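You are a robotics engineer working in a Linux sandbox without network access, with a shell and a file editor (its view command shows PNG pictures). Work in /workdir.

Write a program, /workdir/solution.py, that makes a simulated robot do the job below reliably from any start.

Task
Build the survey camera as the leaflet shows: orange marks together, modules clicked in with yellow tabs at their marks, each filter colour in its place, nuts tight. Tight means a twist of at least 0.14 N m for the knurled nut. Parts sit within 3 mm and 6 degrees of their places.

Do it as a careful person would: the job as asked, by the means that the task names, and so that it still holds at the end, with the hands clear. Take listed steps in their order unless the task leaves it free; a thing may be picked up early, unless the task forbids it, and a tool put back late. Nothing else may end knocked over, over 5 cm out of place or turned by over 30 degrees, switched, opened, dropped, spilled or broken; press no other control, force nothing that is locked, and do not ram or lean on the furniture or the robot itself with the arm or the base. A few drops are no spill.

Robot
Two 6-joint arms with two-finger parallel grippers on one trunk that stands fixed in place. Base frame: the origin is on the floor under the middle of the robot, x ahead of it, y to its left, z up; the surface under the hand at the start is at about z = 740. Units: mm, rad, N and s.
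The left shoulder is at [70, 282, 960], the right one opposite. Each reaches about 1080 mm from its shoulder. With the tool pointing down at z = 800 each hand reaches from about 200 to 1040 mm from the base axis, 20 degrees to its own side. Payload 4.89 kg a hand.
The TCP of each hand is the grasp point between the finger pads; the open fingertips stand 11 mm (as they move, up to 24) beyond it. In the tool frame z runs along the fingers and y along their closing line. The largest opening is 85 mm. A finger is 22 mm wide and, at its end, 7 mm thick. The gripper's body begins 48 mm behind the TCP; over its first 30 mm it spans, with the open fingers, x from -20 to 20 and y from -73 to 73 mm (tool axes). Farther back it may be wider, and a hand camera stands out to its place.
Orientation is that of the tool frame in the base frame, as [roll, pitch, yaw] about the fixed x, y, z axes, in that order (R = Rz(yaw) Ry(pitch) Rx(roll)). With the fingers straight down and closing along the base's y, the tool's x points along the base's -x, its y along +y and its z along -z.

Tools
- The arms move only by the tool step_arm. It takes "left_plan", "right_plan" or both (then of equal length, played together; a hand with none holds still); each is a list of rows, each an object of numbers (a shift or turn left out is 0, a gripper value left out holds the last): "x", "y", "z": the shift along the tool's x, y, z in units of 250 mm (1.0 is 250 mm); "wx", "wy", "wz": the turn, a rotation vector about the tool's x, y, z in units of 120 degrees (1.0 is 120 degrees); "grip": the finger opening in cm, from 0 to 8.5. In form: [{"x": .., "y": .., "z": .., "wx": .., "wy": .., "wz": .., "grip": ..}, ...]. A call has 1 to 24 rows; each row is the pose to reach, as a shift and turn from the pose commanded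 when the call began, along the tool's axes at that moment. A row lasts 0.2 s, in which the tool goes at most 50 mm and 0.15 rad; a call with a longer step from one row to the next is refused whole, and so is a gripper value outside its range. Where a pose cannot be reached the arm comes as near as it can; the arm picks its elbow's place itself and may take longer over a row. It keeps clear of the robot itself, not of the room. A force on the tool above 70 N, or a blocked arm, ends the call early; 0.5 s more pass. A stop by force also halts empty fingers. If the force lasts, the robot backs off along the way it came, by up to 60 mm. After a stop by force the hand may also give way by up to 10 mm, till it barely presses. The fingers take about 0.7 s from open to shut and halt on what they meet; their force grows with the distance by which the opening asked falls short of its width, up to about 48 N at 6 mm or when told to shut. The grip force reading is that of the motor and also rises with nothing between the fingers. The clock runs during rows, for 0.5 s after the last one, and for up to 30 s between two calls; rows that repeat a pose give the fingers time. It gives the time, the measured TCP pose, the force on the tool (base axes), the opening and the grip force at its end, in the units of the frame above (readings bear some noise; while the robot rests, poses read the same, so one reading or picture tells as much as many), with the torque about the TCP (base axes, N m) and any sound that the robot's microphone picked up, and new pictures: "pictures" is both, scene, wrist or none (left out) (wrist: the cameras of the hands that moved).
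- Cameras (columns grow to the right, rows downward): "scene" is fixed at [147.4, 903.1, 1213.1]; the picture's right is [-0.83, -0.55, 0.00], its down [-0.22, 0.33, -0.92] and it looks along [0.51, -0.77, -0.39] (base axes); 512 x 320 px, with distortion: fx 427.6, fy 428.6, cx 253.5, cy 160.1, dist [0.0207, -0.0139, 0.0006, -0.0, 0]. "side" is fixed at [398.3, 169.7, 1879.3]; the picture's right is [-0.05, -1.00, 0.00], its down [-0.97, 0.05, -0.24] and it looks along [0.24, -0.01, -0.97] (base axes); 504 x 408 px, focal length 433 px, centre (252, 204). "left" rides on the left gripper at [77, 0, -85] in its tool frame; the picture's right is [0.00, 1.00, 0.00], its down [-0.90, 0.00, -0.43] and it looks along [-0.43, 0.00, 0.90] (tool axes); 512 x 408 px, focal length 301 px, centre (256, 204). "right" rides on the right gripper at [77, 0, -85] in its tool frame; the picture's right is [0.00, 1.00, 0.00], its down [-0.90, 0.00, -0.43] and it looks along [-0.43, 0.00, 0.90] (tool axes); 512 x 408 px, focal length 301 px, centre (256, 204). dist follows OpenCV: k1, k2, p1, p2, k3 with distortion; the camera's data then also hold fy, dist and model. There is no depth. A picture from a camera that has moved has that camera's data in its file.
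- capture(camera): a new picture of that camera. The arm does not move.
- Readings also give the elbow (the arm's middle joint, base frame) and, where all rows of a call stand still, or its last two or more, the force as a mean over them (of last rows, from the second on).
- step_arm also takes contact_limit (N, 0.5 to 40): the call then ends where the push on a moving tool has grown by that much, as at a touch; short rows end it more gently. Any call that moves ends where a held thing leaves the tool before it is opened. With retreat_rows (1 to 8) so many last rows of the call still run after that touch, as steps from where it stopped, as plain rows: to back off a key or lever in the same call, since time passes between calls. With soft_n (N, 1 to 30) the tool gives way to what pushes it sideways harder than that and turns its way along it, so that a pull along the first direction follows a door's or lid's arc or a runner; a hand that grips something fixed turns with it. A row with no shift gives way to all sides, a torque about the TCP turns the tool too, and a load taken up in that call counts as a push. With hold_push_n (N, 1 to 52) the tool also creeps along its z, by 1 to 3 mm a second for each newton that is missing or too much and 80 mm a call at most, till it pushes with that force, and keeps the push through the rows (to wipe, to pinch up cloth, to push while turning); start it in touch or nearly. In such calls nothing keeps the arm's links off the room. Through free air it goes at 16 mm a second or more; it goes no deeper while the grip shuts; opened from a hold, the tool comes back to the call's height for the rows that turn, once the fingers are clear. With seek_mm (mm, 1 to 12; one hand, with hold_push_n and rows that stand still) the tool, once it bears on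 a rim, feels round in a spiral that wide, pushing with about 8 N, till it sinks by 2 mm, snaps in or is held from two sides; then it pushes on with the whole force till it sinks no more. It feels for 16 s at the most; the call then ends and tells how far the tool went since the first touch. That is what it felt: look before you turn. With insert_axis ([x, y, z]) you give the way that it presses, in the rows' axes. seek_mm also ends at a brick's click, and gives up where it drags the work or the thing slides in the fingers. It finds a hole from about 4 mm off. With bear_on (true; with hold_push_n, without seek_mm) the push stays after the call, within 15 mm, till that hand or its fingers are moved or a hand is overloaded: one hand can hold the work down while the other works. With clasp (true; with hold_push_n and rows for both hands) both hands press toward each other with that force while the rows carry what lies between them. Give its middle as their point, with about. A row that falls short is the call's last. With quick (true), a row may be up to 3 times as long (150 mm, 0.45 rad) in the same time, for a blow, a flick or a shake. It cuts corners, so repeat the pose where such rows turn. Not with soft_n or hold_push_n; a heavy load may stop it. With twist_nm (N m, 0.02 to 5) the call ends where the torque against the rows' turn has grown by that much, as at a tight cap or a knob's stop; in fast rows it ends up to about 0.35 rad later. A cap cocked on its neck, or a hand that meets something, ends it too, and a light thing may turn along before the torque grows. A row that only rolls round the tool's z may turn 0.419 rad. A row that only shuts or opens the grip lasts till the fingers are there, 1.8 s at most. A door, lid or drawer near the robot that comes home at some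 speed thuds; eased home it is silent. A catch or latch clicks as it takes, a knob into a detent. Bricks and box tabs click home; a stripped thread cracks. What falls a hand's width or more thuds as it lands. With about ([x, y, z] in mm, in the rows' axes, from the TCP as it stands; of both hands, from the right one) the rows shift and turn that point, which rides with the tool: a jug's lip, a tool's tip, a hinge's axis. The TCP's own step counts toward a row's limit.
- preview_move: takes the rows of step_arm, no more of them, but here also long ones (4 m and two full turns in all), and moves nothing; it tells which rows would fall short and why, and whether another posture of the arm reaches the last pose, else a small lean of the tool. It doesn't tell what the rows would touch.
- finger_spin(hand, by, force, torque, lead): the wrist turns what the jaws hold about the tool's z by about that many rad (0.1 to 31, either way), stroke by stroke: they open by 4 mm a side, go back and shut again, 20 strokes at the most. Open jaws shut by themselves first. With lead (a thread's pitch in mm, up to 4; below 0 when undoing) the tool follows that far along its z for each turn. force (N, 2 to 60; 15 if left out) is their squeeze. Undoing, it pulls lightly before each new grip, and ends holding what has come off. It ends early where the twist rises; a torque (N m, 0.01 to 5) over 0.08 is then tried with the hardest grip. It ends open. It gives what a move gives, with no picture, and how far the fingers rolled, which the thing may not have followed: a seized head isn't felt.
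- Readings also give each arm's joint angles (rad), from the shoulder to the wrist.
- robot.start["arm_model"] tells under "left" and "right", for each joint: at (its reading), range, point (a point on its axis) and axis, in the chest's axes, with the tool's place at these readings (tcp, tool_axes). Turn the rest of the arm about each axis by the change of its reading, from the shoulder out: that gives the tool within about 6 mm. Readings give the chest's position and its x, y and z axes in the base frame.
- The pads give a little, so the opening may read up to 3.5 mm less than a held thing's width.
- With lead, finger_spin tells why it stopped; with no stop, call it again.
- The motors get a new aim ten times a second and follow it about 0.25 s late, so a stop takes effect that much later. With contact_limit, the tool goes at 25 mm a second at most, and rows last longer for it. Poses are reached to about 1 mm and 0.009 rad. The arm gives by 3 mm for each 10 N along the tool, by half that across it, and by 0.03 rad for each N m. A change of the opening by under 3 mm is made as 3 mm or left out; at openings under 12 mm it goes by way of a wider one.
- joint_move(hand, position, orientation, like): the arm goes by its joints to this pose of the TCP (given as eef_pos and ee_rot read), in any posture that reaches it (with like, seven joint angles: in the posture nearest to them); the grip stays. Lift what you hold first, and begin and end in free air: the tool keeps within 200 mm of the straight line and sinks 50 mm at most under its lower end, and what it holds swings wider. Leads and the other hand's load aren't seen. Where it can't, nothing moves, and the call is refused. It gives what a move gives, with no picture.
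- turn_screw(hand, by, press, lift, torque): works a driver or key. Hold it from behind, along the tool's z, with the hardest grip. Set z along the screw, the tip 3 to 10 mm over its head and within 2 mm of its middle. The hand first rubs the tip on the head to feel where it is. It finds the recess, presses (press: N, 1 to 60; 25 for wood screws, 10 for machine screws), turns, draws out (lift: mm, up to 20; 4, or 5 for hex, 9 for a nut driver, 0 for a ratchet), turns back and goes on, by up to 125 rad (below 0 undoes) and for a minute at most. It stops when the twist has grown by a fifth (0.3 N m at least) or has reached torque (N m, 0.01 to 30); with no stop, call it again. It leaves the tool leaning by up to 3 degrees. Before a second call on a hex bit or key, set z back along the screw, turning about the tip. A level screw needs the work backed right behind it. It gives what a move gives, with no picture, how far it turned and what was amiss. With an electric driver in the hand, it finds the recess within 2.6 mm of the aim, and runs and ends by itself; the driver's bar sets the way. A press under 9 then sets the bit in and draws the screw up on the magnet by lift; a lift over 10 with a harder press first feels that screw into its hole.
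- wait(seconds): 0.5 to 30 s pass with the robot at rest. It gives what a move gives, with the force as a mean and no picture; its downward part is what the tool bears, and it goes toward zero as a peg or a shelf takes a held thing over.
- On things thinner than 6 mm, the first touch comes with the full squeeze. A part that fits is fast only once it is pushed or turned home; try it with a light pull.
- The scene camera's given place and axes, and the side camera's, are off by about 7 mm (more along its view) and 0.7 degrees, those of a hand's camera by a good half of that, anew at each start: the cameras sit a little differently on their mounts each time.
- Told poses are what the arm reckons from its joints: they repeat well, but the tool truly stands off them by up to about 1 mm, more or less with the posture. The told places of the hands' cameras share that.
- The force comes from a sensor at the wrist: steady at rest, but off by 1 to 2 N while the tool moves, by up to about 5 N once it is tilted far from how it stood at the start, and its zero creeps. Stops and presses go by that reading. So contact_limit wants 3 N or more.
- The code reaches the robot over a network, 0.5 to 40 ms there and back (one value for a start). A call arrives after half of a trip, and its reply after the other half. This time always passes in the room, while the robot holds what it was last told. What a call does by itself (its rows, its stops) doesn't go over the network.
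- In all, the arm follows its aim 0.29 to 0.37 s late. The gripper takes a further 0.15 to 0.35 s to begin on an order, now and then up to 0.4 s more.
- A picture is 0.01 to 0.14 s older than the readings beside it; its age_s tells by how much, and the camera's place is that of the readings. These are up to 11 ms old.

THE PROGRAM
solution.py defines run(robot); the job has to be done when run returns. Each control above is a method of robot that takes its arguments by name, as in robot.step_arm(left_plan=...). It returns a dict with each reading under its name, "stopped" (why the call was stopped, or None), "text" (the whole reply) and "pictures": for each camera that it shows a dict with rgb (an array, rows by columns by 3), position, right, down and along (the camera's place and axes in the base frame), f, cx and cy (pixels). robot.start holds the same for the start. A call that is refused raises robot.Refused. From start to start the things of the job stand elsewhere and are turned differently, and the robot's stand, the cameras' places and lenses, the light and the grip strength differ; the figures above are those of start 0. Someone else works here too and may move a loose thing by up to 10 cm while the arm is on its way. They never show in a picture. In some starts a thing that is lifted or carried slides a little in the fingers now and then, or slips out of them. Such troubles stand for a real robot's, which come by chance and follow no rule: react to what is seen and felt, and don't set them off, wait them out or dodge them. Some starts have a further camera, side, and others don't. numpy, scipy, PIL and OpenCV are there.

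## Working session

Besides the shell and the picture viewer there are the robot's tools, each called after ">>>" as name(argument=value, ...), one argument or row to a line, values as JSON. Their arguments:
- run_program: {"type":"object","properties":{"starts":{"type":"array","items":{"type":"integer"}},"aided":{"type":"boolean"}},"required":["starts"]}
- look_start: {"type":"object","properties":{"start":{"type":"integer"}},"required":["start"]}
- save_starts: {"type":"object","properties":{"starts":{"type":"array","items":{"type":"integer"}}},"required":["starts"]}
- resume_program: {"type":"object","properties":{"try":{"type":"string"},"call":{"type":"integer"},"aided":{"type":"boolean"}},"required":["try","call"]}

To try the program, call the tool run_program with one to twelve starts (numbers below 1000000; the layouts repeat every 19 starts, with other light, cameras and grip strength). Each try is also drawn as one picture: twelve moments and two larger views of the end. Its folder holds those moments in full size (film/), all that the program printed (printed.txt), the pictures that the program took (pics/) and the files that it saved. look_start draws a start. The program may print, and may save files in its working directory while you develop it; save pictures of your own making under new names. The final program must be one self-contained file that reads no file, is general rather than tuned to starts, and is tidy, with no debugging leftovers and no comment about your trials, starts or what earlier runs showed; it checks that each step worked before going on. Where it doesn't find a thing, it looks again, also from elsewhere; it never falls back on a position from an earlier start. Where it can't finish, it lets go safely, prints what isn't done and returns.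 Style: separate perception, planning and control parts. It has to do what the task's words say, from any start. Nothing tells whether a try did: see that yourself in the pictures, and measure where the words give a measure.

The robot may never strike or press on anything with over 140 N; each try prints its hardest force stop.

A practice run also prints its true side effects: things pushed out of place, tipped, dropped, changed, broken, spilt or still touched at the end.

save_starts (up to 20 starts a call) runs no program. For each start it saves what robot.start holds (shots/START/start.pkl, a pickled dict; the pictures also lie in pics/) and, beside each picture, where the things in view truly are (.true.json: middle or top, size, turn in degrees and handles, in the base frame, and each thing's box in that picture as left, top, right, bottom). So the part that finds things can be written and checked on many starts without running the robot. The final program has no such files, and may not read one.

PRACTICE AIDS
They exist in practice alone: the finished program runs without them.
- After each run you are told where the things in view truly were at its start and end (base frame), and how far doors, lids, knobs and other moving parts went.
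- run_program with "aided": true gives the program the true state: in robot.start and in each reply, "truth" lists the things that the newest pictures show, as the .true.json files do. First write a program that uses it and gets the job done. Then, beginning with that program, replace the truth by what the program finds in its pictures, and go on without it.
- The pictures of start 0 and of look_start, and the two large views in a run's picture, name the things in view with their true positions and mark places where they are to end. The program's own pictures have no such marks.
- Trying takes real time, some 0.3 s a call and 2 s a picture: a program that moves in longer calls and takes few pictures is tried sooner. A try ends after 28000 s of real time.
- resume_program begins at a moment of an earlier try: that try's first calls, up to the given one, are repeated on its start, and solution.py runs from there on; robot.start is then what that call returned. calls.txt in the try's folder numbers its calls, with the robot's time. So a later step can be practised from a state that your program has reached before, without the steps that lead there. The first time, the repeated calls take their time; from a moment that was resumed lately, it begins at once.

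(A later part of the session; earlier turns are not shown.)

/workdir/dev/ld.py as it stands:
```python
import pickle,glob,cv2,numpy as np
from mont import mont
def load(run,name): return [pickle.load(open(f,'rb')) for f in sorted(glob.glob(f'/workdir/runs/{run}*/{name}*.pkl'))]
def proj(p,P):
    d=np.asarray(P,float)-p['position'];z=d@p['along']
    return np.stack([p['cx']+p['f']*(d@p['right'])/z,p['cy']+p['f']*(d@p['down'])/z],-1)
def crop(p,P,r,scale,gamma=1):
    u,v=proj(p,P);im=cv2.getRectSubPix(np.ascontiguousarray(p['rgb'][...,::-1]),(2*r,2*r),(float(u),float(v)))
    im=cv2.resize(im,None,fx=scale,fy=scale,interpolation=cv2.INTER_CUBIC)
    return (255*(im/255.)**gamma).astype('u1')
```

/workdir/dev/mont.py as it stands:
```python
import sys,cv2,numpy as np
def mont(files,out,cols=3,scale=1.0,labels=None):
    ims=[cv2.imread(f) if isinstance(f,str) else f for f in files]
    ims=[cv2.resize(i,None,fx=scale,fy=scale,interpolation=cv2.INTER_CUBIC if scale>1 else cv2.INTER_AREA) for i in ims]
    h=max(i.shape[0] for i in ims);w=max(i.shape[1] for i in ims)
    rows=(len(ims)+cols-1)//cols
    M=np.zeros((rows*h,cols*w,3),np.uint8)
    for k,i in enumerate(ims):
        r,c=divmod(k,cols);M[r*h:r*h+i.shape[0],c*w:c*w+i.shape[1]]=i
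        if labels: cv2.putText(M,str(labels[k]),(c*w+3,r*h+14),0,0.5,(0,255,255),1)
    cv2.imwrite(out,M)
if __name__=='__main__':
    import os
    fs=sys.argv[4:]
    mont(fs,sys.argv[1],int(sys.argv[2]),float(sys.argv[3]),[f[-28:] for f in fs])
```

View /workdir/v/d.png

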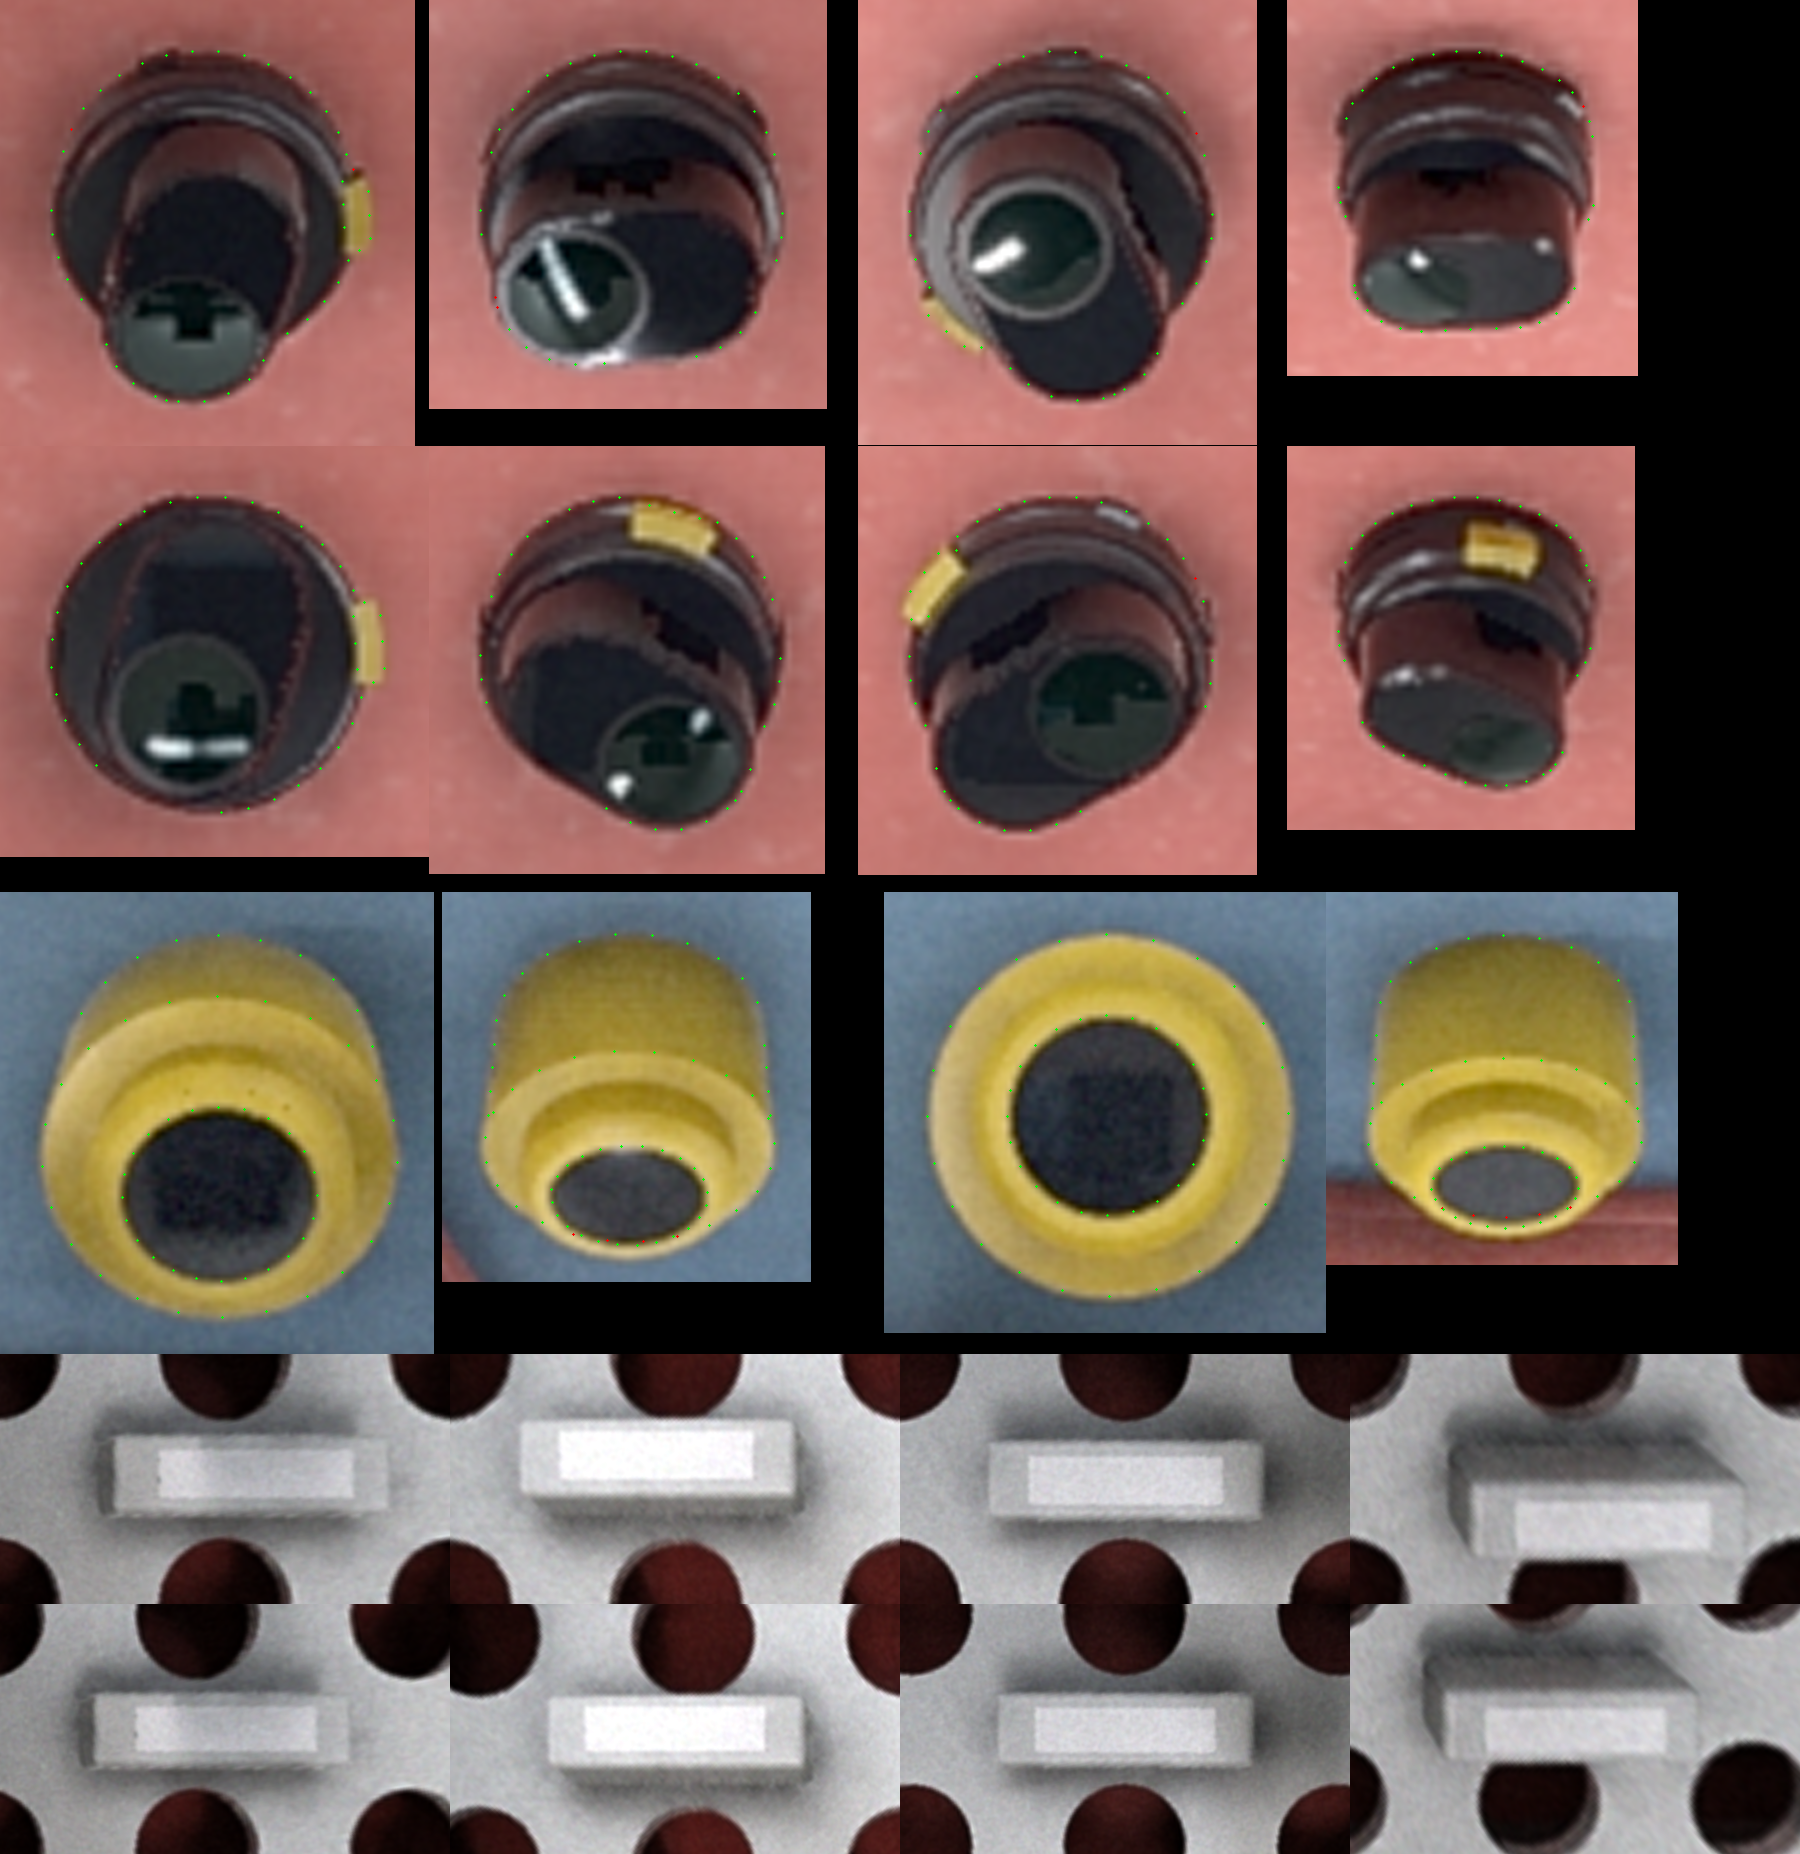

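```bash
mkdir -p /workdir/src; cd /workdir/src; cat > a_geometry.py <<'E'
"""Builds the survey camera: board, six modules, six filter cups, cover, four nuts.

Lengths are in mm, angles in rad and forces in N. Poses are 4 x 4 matrices. A part's own frame
has its origin in the middle of its underside and z up; on chassis, board and cover, x runs
along the length and the orange mark lies at negative x and y.
"""
import itertools
from dataclasses import dataclass, field

import cv2
import numpy as np
from scipy import ndimage
from scipy.spatial.transform import Rotation

# ======================================================================================
# Geometry
# ======================================================================================

UP = np.array([0.0, 0.0, 1.0])


def wrap(angle):
    return (angle + np.pi) % (2 * np.pi) - np.pi


def direction(angle):
    return np.array([np.cos(angle), np.sin(angle)])


def make_pose(position=(0, 0, 0), rotation=None):
    pose = np.eye(4)
    pose[:3, 3] = position
    if rotation is not None:
        pose[:3, :3] = rotation
    return pose


def turn(rotvec):
    return cv2.Rodrigues(np.array(rotvec, float))[0]


def flat_pose(x, y, z=0.0, yaw=0.0):
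    return make_pose((x, y, z), turn(UP * yaw))


def shifted(pose, shift):
    return make_pose(pose[:3, 3] + shift, pose[:3, :3])


def raised(pose, height):
    return shifted(pose, UP * height)


def inverse(pose):
    return make_pose(-pose[:3, :3].T @ pose[:3, 3], pose[:3, :3].T)


def apply(pose, points):
    return np.asarray(points, float) @ pose[:3, :3].T + pose[:3, 3]


def yaw_of(pose):
    return float(np.arctan2(pose[1, 0], pose[0, 0]))


def lean_of(pose):
    """The angle between a part's z and the vertical."""
    return float(np.arccos(np.clip(pose[2, 2], -1, 1)))


def rotvec_between(a, b):
    """The turn from pose a to pose b, in the axes of a."""
    return Rotation.from_matrix(a[:3, :3].T @ b[:3, :3]).as_rotvec()


def apart(a, b):
    """The level distance between two poses."""
    return float(np.linalg.norm(a[:2, 3] - b[:2, 3]))


def tool_pose(position, heading, tilt=0.0):
    """Fingers down, the camera looking toward heading; a tilt swings the tips that way too."""
    return make_pose(position, turn(UP * heading) @ turn((0, -tilt, 0)) @ np.diag([-1.0, 1.0, -1.0]))


def heading_of(tool):
    return float(np.arctan2(-tool[0, 1], tool[1, 1]))


def tip_reach(gap):
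    """How far the fingertips stand beyond the TCP at this opening."""
    return np.sqrt(57.0 ** 2 - (gap / 2 - 5.5) ** 2) - 32.6

E
cat > b_models.py <<'E'

# ======================================================================================
# The kit: dimensions, the leaflet's plan, and the edges by which each part is recognised
# ======================================================================================

BENCH_Z = 740.0
TRAY_FLOOR = 8.0
SOCKETS = [(x, y) for y in (25.0, -25.0) for x in (-46.0, 0.0, 46.0)]
FILTER_ORDER = ['green', 'red', 'white', 'blue', 'yellow', 'purple']  # as SOCKETS
STUDS = [(-71.0, -41.0), (71.0, 41.0), (-71.0, 41.0), (71.0, -41.0)]
STUD_TOP = 46.0
TAB_ANGLE = np.radians(200)
BOARD_SEAT = 7.0       # heights over the chassis' underside
COVER_SEAT = 12.0
NUT_SEAT = 37.0
MODULE_SEAT = 2.0      # heights over the board's underside
CUP_SEAT = 6.0

# How the colour changes on crossing an edge outward, as weights of red, green and blue.
ANY = (0.0, 0.0, 0.0)
BRIGHTER = (0.58, 0.58, 0.58)
DARKER = (-0.58, -0.58, -0.58)
BLUER = (0.0, 0.3, 0.95)
REDDER = (0.97, 0.2, 0.0)
LESS_WHITE = (0.0, -0.7, -0.7)
LESS_YELLOW = (-0.3, -0.8, 0.5)


def circle(x, y, radius, count=24, hole=False):
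    """An outline: level points with their outward normals."""
    normals = direction(np.arange(count) * 2 * np.pi / count).T
    return np.array([x, y]) + radius * normals, -normals if hole else normals


def rectangle(length, width, corner=0.0, spacing=6.0, corner_count=0, x=0.0, hole=False):
    points, normals = [], []
    for side in range(4):
        out, half = (length / 2, width / 2) if side % 2 == 0 else (width / 2, length / 2)
        count = max(1, round(2 * (half - corner) / spacing))
        along = ((np.arange(count) + 0.5) / count * 2 - 1) * (half - corner)
        arc = direction((np.arange(corner_count) + 0.5) / max(corner_count, 1) * np.pi / 2).T
        spin = turn(UP * side * np.pi / 2)[:2, :2].T
        points += [np.c_[np.full(count, out), along] @ spin,
                   ([out - corner, half - corner] + corner * arc) @ spin]
        normals += [np.tile([1.0, 0.0], (count, 1)) @ spin, arc @ spin]
    return np.vstack(points) + [x, 0], np.vstack(normals) * (-1 if hole else 1)


def rim(outline, low, high, eye, colour, only=None):
    """Edge samples (point, tangent, normal, colour) of an upright wall seen from eye: its foot
    where it faces the eye, else its top. only keeps the 'near' or the 'far' ones."""
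    points, normals = outline
    near = np.sum((eye[:2] - points) * normals, axis=1) > 0
    zero = np.zeros(len(points))
    rows = np.c_[points, np.where(near, low, high), -normals[:, 1], normals[:, 0], zero,
                 normals, zero, np.tile(colour, (len(points), 1))]
    return rows if only is None else rows[near == (only == 'near')]


def flanks(x, y, radius, low, high, eye, colour, count=5):
    """Edge samples of the two straight sides of an upright cylinder."""
    offset = eye[:2] - (x, y)
    distance = np.linalg.norm(offset)
    if distance < 0.2 * abs(eye[2]) + radius:
        return np.empty((0, 12))
    bearing, spread = np.arctan2(offset[1], offset[0]), np.arccos(radius / distance)
    normals = direction(bearing + np.array([-spread, spread])).T
    return np.array([[*((x, y) + radius * n), z, *UP, *n, 0, *colour]
                     for n in normals for z in np.linspace(low, high, count)])


def clear_of(rows, cylinders, eye, either_side=False):
    """The samples that no upright cylinder (x, y, radius, low, high) hides or, with
    either_side, stands behind."""
    if len(cylinders) == 0 or len(rows) == 0:
        return rows
    cylinders = np.asarray(cylinders, float)
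    ray = eye - rows[:, :3]
    slope = (ray[:, :2] / ray[:, 2:])[:, None]
    offset = rows[:, None, :2] - cylinders[:, :2]
    low, high = cylinders[:, 3] - rows[:, 2:3], cylinders[:, 4] - rows[:, 2:3]
    if not either_side:
        low = np.maximum(low, 0.0)
    rise = -np.sum(offset * slope, axis=2) / (np.sum(slope ** 2, axis=2) + 1e-9)
    rise = np.minimum(np.maximum(rise, low), high)
    hit = (np.linalg.norm(offset + rise[..., None] * slope, axis=2) < cylinders[:, 2]) & (high > low)
    return rows[~hit.any(axis=1)]


POSTS = [(x, y, r, 0, top) for x, y in STUDS for r, top in ((5.0, 35.0), (3.2, STUD_TOP + 0.5))]
CONNECTOR = [(x, 0, 5.0, 2, 13.4) for x in np.linspace(-20, 20, 9)]
HANDLE = [(x, 0, 9.0, 25, 37.5) for x in np.linspace(-19, 19, 7)]
LENS_BLOCK = [(0, y, 7.3, 8, 20) for y in (-4, 0, 4)]


def chassis_rim_edges(eye):
    rows = [rim(rectangle(166, 106, 10, 5, 3), 11.7, 11.7, eye, DARKER),
            rim(rectangle(160.2, 100.2, 15, 6, hole=True), 11.7, 11.7, eye, DARKER, 'near')]
    return np.vstack([clear_of(np.vstack(rows), POSTS, eye)]
                     + [flanks(x, y, 4.5, 14, 30, eye, ANY) for x, y in STUDS])


def chassis_edges(eye):
    ribs = [rim(rectangle(4.2, 79.5, spacing=8, x=x), 6.8, 6.8, eye, DARKER, 'near') for x in (-52, 0, 52)]
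    return np.vstack([chassis_rim_edges(eye), clear_of(np.vstack(ribs), POSTS, eye)])


def board_edges(eye):
    rows = [rim(rectangle(128, 86, 4, 5), 0.3, 2, eye, REDDER)]
    for x, y in SOCKETS:
        rows += [rim(circle(x, y, 16.0), 2, 5.7, eye, BLUER),
                 rim(circle(x, y, 13.3, hole=True), 2, 5.7, eye, BLUER)]
    return np.vstack([clear_of(np.vstack(rows), CONNECTOR, eye),
                      rim(rectangle(47.8, 7.9, spacing=3), 13.5, 13.5, eye, DARKER)])


def module_edges(eye):
    tab = apply(flat_pose(0, 0, 0, TAB_ANGLE), (13.0, 0, 0))
    base = np.vstack([rim(circle(0, 0, 12.6, 36), 0.3, 7.7, eye, BRIGHTER)])
    block = rim(rectangle(13.1, 20.8, 6.5, 2.5, 4), 19.4, 19.4, eye, BRIGHTER, 'far')
    points, normals = rectangle(2.0, 6.4, spacing=1.6, x=12.8)
    spin = turn(UP * TAB_ANGLE)[:2, :2].T
    marker = rim((points @ spin, normals @ spin), 5.9, 8.3, eye, LESS_YELLOW)
    return np.vstack([clear_of(base, LENS_BLOCK + [(tab[0], tab[1], 3.4, 5, 8.5)], eye, True),
                      clear_of(block, [(0, 0, 13.2, 0, 8.2)], eye, True),
                      clear_of(marker, LENS_BLOCK + [(0, 0, 11.5, 0, 8)], eye)])


def cup_edges(eye):
    body = np.vstack([rim(circle(0, 0, 15.8, 32), 0.3, 18.3, eye, ANY),
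                      rim(circle(0, 0, 15.8, 32), 18.3, 18.3, eye, DARKER, 'near')])
    return np.vstack([clear_of(body, [(0, 0, 12.8, 19, 24)], eye),
                      rim(circle(0, 0, 8.35), 24.5, 24.5, eye, BRIGHTER),
                      flanks(0, 0, 15.7, 4, 15, eye, ANY, 3)])


def cover_edges(eye):
    rows = [rim(rectangle(166.2, 106.2, 10.2, 6, 2), 25, 25, eye, LESS_WHITE)]
    rows += [rim(circle(x, y, 13.0, hole=True), 25, 25, eye, LESS_WHITE) for x, y in SOCKETS]
    rows += [rim(circle(x, y, 2.8, 8, hole=True), 25, 25, eye, LESS_WHITE) for x, y in STUDS]
    return clear_of(np.vstack(rows), HANDLE, eye)


def nut_edges(eye):
    return np.vstack([rim(circle(0, 0, 8.7, 28), 3.4, 10.9, eye, BRIGHTER),
                      rim(circle(0, 0, 2.75, 8), 11.7, 11.7, eye, BRIGHTER)])


@dataclass(frozen=True)
class Grip:
    """Where the fingers take a part: x, y and the height of their tips in its frame, the
    heading of the tool in that frame, the width there and the room left to each finger."""
    x: float
    y: float
    tips: float
    heading: float
    width: float
    room: float


@dataclass(frozen=True)
class Kind:
    name: str
    edges: object
    height: float
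    radius: float
    grips: tuple
    round: bool = False


CHASSIS = Kind('chassis', chassis_edges, STUD_TOP, 95.0,
               tuple(Grip(s * 81.5, 0, 5.6, np.pi / 2, 3.0, 6.0) for s in (-1, 1))
               + tuple(Grip(26 * t, s * 51.5, 5.6, 0, 3.0, 6.0) for s in (-1, 1) for t in (-1, 1)))
BOARD = Kind('board', board_edges, 14.0, 76.0,
             (Grip(0, 0, 7.0, 0, 8.0, 7.0), Grip(0, 0, 7.0, np.pi / 2, 48.0, 6.0)))
MODULE = Kind('module', module_edges, 20.0, 13.5, (Grip(0, 0, 9.5, np.pi / 2, 13.5, 7.0),))
CUP = Kind('filter cup', cup_edges, 24.0, 16.0, (Grip(0, 0, 10.0, 0, 31.5, 6.0),), True)
COVER = Kind('cover', cover_edges, 37.0, 95.0,
             (Grip(0, 0, 27.0, 0, 14.0, 7.0), Grip(0, 0, 27.0, np.pi / 2, 50.0, 6.0)))
NUT = Kind('nut', nut_edges, 12.0, 9.0, (Grip(0, 0, 3.0, 0, 17.0, 6.0),), True)

E
cat > c_fit.py <<'E'

# ======================================================================================
# Perception: pictures, and fitting a part's edges to them
# ======================================================================================

CAMERA_ON_TOOL = make_pose((77, 0, -85), turn((0, -np.arcsin(0.43), 0)) @ turn(UP * np.pi / 2))


def nudge(change):
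    """The small motion given by three shifts and a rotation vector."""
    return make_pose(change[:3], turn(change[3:]))


class View:
    """A picture of a hand camera. mount is how the camera truly sits, from its told place."""

    def __init__(self, picture, gap, mount):
        self.rgb = np.asarray(picture['rgb'], np.float32)
        self.focal = float(picture['f'])
        self.centre = np.array([picture['cx'], picture['cy']], float)
        axes = np.column_stack([picture[key] for key in ('right', 'down', 'along')])
        self.told = make_pose(picture['position'], Rotation.from_matrix(axes).as_matrix())
        self.tool = self.told @ inverse(CAMERA_ON_TOOL)
        self.gap = gap
        self.hidden = np.zeros(self.rgb.shape[:2], np.uint8)
        self.set_mount(mount)
        self._hide_fingers()

    def set_mount(self, mount):
        self.pose = self.told @ mount
        self.eye = self.pose[:3, 3]

    def project(self, points, pose=None):
        pose = self.pose if pose is None else pose
        local = (points - pose[:3, 3]) @ pose[:3, :3]
        return self.centre + self.focal * local[..., :2] / np.maximum(local[..., 2:], 1.0)

    def ground(self, pixels, z):
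        """Where the rays through these pixels meet the level z."""
        plane = (np.asarray(pixels, float) - self.centre) / self.focal
        rays = np.concatenate([plane, np.ones_like(plane[..., :1])], axis=-1) @ self.pose[:3, :3].T
        return self.eye + rays * (z - self.eye[2]) / np.minimum(rays[..., 2:], -1e-3)

    def sample(self, pixels, image=None):
        pixels = np.asarray(pixels, np.float32)
        grid = pixels.reshape(len(pixels), -1, 2)
        image = self.rgb if image is None else image
        values = cv2.remap(image, grid, None, cv2.INTER_LINEAR, borderMode=cv2.BORDER_REPLICATE)
        return values.reshape(pixels.shape[:-1] + image.shape[2:])

    def shows(self, pixels, hidden=None):
        hidden = self.hidden if hidden is None else hidden
        size = np.array(hidden.shape[::-1])
        index = np.clip(np.round(pixels), 0, size - 1).astype(int)
        return np.all((pixels > 3) & (pixels < size - 4), axis=-1) & (hidden[index[..., 1], index[..., 0]] == 0)

    def paint(self, mask, points):
        """Marks the convex hull of these points of the room in a mask."""
        hull = cv2.convexHull(np.round(self.project(points)).astype(np.int32))
        cv2.fillConvexPoly(mask, hull, 1)

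    def _hide_fingers(self):
        inner, tip = self.gap / 2 - 1.0, tip_reach(self.gap)
        sections = [(12.0, inner, inner + 9.5, tip + 1.2), (12.0, inner, inner + 9.5, tip - 17),
                    (12.5, inner, inner + 17, tip - 18), (15.0, inner, inner + 19, tip - 37),
                    (20.5, inner, inner + 36, tip - 42), (20.5, 0.0, 75.0, -62.0)]
        for side in (-1, 1):
            corners = [[(s * half, side * y, z) for s in (-1, 1) for y in (near, far)]
                       for half, near, far, z in sections]
            for lower, upper in zip(corners, corners[1:]):
                self.paint(self.hidden, apply(self.tool, lower + upper))


@dataclass
class Match:
    """Edge samples of a part, and the edges found for them in one view."""
    view: View
    points: np.ndarray
    pixels: np.ndarray
    normals: np.ndarray
    found: np.ndarray

    def misfit(self, pose, camera=None):
        return np.sum((self.view.project(apply(pose, self.points), camera) - self.pixels) * self.normals, axis=1)


def match_edges(view, edges, pose, reach, hidden=None):
    """Searches reach pixels to either side of each edge sample for the picture's edge."""
    rows = edges(apply(inverse(pose), view.eye))
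    pixels = view.project(apply(pose, rows[:, :3]))
    keep = view.shows(pixels, hidden)
    rows, pixels = rows[keep], pixels[keep]
    if len(rows) == 0:
        return Match(view, rows[:, :3], pixels, pixels, np.zeros(0, bool))
    along, outward = (view.project(apply(pose, rows[:, :3] + 0.1 * rows[:, k:k + 3])) - pixels for k in (3, 6))
    along /= np.linalg.norm(along, axis=1, keepdims=True) + 1e-12
    normals = np.c_[along[:, 1], -along[:, 0]]
    normals *= np.where(np.sum(normals * outward, axis=1) < 0, -1, 1)[:, None]

    step, border = 0.5, 4
    count = int(np.ceil(reach / step)) + border
    offsets = np.arange(-count, count + 1) * step
    line = pixels[:, None] + offsets[:, None] * normals[:, None]
    profile = sum(view.sample(line + k * along[:, None]) for k in (-1, 0, 1)) / 3
    slope = ndimage.gaussian_filter1d(profile, 1.3, axis=1, order=1) / step
    strength = np.where(rows[:, 9:].any(axis=1)[:, None], np.einsum('nsc,nc->ns', slope, rows[:, 9:]),
                        np.linalg.norm(slope, axis=2))
    before, here, after = (strength[:, border + k:len(offsets) - border + k] for k in (-1, 0, 1))
    offsets = offsets[border:-border]
    peaks = np.where((here >= before) & (here > after), here, 0) * np.exp(-(offsets / reach) ** 2)
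    best = (np.arange(len(rows)), peaks.argmax(axis=1))
    curve = np.minimum(before[best] - 2 * here[best] + after[best], -1e-6)
    offset = offsets[best[1]] + step * np.clip(0.5 * (before[best] - after[best]) / curve, -1, 1)
    found = (peaks[best] > 0) & (here[best] > 2.5 + 0.02 * profile.mean(axis=(1, 2)))
    return Match(view, rows[:, :3], pixels + offset[:, None] * normals, normals, found)


def robust_step(misfit, spread, scale):
    """The change of parameters that best removes misfit(change), sparing outliers.
    spread tells how far each parameter may be expected to change."""
    spread = np.asarray(spread, float)
    change = np.zeros(len(spread))
    base = misfit(change)
    probes = np.diag(spread * 1e-3)
    slopes = np.column_stack([(misfit(probe) - base) * 1e3 for probe in probes])
    for _ in range(6):
        weights = 1 / (1 + ((base + slopes @ change) / scale) ** 2) ** 2
        weighted = slopes.T * weights
        change = -np.linalg.solve(weighted @ slopes + np.eye(len(spread)) * scale ** 2, weighted @ base)
    return change * spread


@dataclass
class Fit:
    """A part's pose, the share of its edges that were found there, and how many were in view."""
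    pose: np.ndarray
    score: float
    count: int


SLIDE = (5, 5, 0, 0, 0, 0)            # what a fit may change, along and about the part's axes
SLIDE_TURN = (5, 5, 0, 0, 0, 0.2)
LEVEL = (5, 5, 3, 0, 0, 0.2)
FREE = (5, 5, 3, 0.05, 0.05, 0.2)


def fit_pose(views, edges, pose, freedom=SLIDE_TURN, reaches=(6, 4, 2.5, 2), hidden=None):
    free = np.flatnonzero(freedom)
    basis = np.eye(6)[free]
    for reach in reaches:
        matches = [match_edges(view, edges, pose, reach, hidden) for view in views]
        if sum(m.found.sum() for m in matches) < 6:
            return Fit(pose, 0.0, sum(len(m.found) for m in matches))

        def misfit(change):
            moved = pose @ nudge(change @ basis)
            return np.concatenate([m.misfit(moved)[m.found] for m in matches])

        pose = pose @ nudge(robust_step(misfit, np.take(freedom, free), max(0.8, 0.45 * reach)) @ basis)
    agree = np.concatenate([m.found & (np.abs(m.misfit(pose)) < 0.8) for m in matches])
    return Fit(pose, float(agree.mean()), len(agree))


def fit_mount(views, edges, pose, mount):
    """Finds the camera's mount and a level part's pose together, from views all round the part."""
    spread = np.r_[4, 4, 4, 0.01, 0.01, 0.01, 10, 10, 5, 0.2]
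    for reach in (12, 8, 5, 3, 2, 2):
        matches = [match_edges(view, edges, pose, reach) for view in views]

        def moved(change):
            return mount @ nudge(change[:6]), pose @ flat_pose(*change[6:])

        def misfit(change):
            camera, part = moved(change)
            return np.concatenate([m.misfit(part, m.view.told @ camera)[m.found] for m in matches])

        mount, pose = moved(robust_step(misfit, spread, max(0.8, 0.45 * reach)))
        for view in views:
            view.set_mount(mount)
    scores = [np.mean(m.found & (np.abs(m.misfit(pose)) < 0.8)) if len(m.found) else 0.0 for m in matches]
    return mount, Fit(pose, float(min(scores)), sum(len(m.found) for m in matches))

E
cd ../dev; cat > lib.py <<'E'
import glob,pickle,sys,os
for _f in sorted(glob.glob('/workdir/src/[a-y]_*.py')): exec(compile(open(_f).read(),_f,'exec'))
from mont import mont
from ld import load
def overlay(view,items,scale=3,hidden=None,crop=True,gamma=.7,pad=10):
    im=cv2.resize((255*(view.rgb[...,::-1]/255.)**gamma).astype('u1'),None,fx=scale,fy=scale,interpolation=cv2.INTER_CUBIC);A=[]
    h=view.hidden if hidden is None else hidden
    cs,_=cv2.findContours(cv2.resize(h,None,fx=scale,fy=scale,interpolation=cv2.INTER_NEAREST),cv2.RETR_LIST,cv2.CHAIN_APPROX_SIMPLE);cv2.drawContours(im,cs,-1,(255,128,0),1)
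    for edges,pose in items:
        m=match_edges(view,edges,pose,2,hidden);ok=m.found&(abs(m.misfit(pose))<.8)
        for u,o in zip(view.project(apply(pose,m.points)),ok):
            cv2.circle(im,tuple(((u+.5)*scale).astype(int).tolist()),1,(0,255,0) if o else (0,0,255),-1);A.append(u)
    if crop and A:
        lo=np.maximum((np.min(A,0)-pad)*scale,0).astype(int);hi=((np.max(A,0)+pad)*scale).astype(int);im=im[lo[1]:hi[1],lo[0]:hi[0]]
    return im
def show(m): return np.r_[m[:3,3],Rotation.from_matrix(m[:3,:3]).as_rotvec()*1000].round(2)
def sp(m): return np.r_[m[:3,3],np.degrees(yaw_of(m)),np.degrees(lean_of(m))].round(2)
np.set_printoptions(suppress=True,linewidth=200)
E
cat > t1.py <<'E'
from lib import *
import time
print(CAMERA_ON_TOOL.round(3))
M={}
for n,k,p,idx in(('board',BOARD,flat_pose(816,364,748,np.radians(75)),None),('cover',COVER,flat_pose(770,-214,748,np.radians(-10)),None),('chas',CHASSIS,flat_pose(784,125,740,np.radians(170)),None)):
  for idx in(range(10),(0,1,5,4,8),(1,5,4,8),(1,5,0,9)):
    D=load('004',n);V=[View(D[i]['pic'],85,np.eye(4)) for i in idx];t=time.time()
    m,f=fit_mount(V,k.edges,p,np.eye(4));print(n,show(m),sp(f.pose),round(f.score,2),round(time.time()-t,2));M.setdefault(n,m)
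pickle.dump(M,open('m0.pkl','wb'))
for n,k,p,m in(('mod',MODULE,flat_pose(703,335,749.2,np.radians(-100)),'board'),('nut',NUT,flat_pose(604,179,741.2),'board'),('cup',CUP,flat_pose(563,-130,740.8),'cover'),('chas',CHASSIS,flat_pose(784,125,741.2,np.radians(170)),'board')):
    for d in load('004',n):
        f=fit_pose([View(d['pic'],85,M[m])],k.edges,p,SLIDE if k.round else SLIDE_TURN);print(n,sp(f.pose),round(f.score,2),f.count)
mont([overlay(View(d['pic'],g,M['board']),[],1,gamma=.5) for d,g in zip(load('005','grip'),(0,8.5,20,40,85))],'../v/a.png',3,1.2)
E
python3 t1.py
```

```text
[[  0.     -0.903  -0.43   77.   ]
 [  1.      0.      0.      0.   ]
 [  0.     -0.43    0.903 -85.   ]
 [  0.      0.      0.      1.   ]]
board [  1.63  -2.36  -6.51  -1.79   8.66 -12.09] [815.95 363.54 749.28  75.5    0.  ] 0.79 0.2
board [  1.51  -2.08  -6.54   0.66   9.58 -11.78] [815.82 363.63 749.21  75.48   0.  ] 0.8 0.1
board [  1.46  -2.11  -6.55   0.45   9.96 -10.72] [815.82 363.6  749.24  75.43   0.  ] 0.8 0.08
board [  1.5   -3.87  -3.84  -2.47   9.46 -12.95] [815.79 363.65 746.29  75.55   0.  ] 0.88 0.07
cover [ 1.79  0.77  4.22 -1.69 -0.72  7.04] [ 770.82 -213.62  748.17  -10.51    0.  ] 0.95 0.13
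cover [ 2.11  1.11  3.95 -0.27 -2.49  7.54] [ 770.8  -213.68  748.46  -10.57    0.  ] 0.95 0.07
cover [ 2.27  1.16  3.95  0.04 -3.25  9.86] [ 770.81 -213.71  748.47  -10.7     0.  ] 0.95 0.06
cover [ 1.5   2.05  1.48 -1.94  0.52  5.48] [ 770.82 -213.67  751.33  -10.41    0.  ] 0.95 0.06
chas [  1.36  -2.26  -6.21  -0.59   9.78 -14.28] [783.32 124.41 740.78 170.38   0.  ] 0.94 0.16
chas [ 1.86 -2.24 -6.3  -0.68  6.71 -5.05] [783.3  124.28 740.84 169.83   0.  ] 0.95 0.08
chas [ 1.94 -2.25 -6.25 -0.74  6.3  -4.82] [783.3  124.3  740.84 169.81   0.  ] 0.95 0.07
chas [  1.34  -4.27  -2.62  -1.7    9.45 -12.8 ] [783.31 124.26 736.74 170.3    0.  ] 0.96 0.06
mod [ 703.17  334.73  749.2  -105.14    0.  ] 0.89 44
mod [ 703.09  334.54  749.2  -108.46    0.  ] 0.68 31
mod [ 702.97  334.73  749.2  -104.2     0.  ] 0.85 39
mod [ 703.14  334.41  749.2  -103.2     0.  ] 0.86 35
mod [ 703.05  334.56  749.2  -104.7     0.  ] 1.0 41
mod [ 702.98  334.69  749.2  -105.38    0.  ] 0.95 38
mod [ 702.98  334.71  749.2  -104.49    0.  ] 0.87 39
mod [ 703.18  334.45  749.2  -105.22    0.  ] 0.94 47
mod [ 703.19  334.64  749.2  -104.55    0.  ] 0.9 48
nut [603.61 178.72 741.2    0.     0.  ] 1.0 36
nut [603.33 178.52 741.2    0.     0.  ] 1.0 36
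nut [603.33 178.62 741.2    0.     0.  ] 0.97 36
nut [603.23 178.49 741.2    0.     0.  ] 0.97 36
nut [603.4  178.55 741.2    0.     0.  ] 0.86 36
cup [ 563.56 -129.91  740.8     0.      0.  ] 1.0 70
cup [ 563.3  -129.94  740.8     0.      0.  ] 0.96 70
cup [ 563.26 -129.99  740.8     0.      0.  ] 0.99 70
cup [ 563.64 -129.83  740.8     0.      0.  ] 0.98 66
cup [ 563.58 -129.63  740.8     0.      0.  ] 1.0 56
cup [ 563.54 -129.92  740.8     0.      0.  ] 0.93 70
cup [ 563.53 -130.08  740.8     0.      0.  ] 0.97 70
cup [ 563.13 -129.52  740.8     0.      0.  ] 0.97 67
cup [ 563.01 -129.78  740.8     0.      0.  ] 1.0 66
chas [783.33 124.32 741.2  170.25   0.  ] 0.98 214
chas [783.22 124.39 741.2  170.23   0.  ] 0.97 213
chas [783.23 124.45 741.2  170.24   0.  ] 0.97 206
chas [783.47 124.55 741.2  170.26   0.  ] 0.94 231
chas [783.4  124.48 741.2  170.24   0.  ] 0.95 221
chas [783.49 124.35 741.2  170.27   0.  ] 0.97 206
chas [783.49 124.53 741.2  170.23   0.  ] 0.95 213
chas [783.21 124.44 741.2  170.29   0.  ] 0.97 202
chas [783.06 124.56 741.2  170.22   0.  ] 0.97 221
chas [783.27 124.34 741.2  170.24   0.  ] 0.96 214
```

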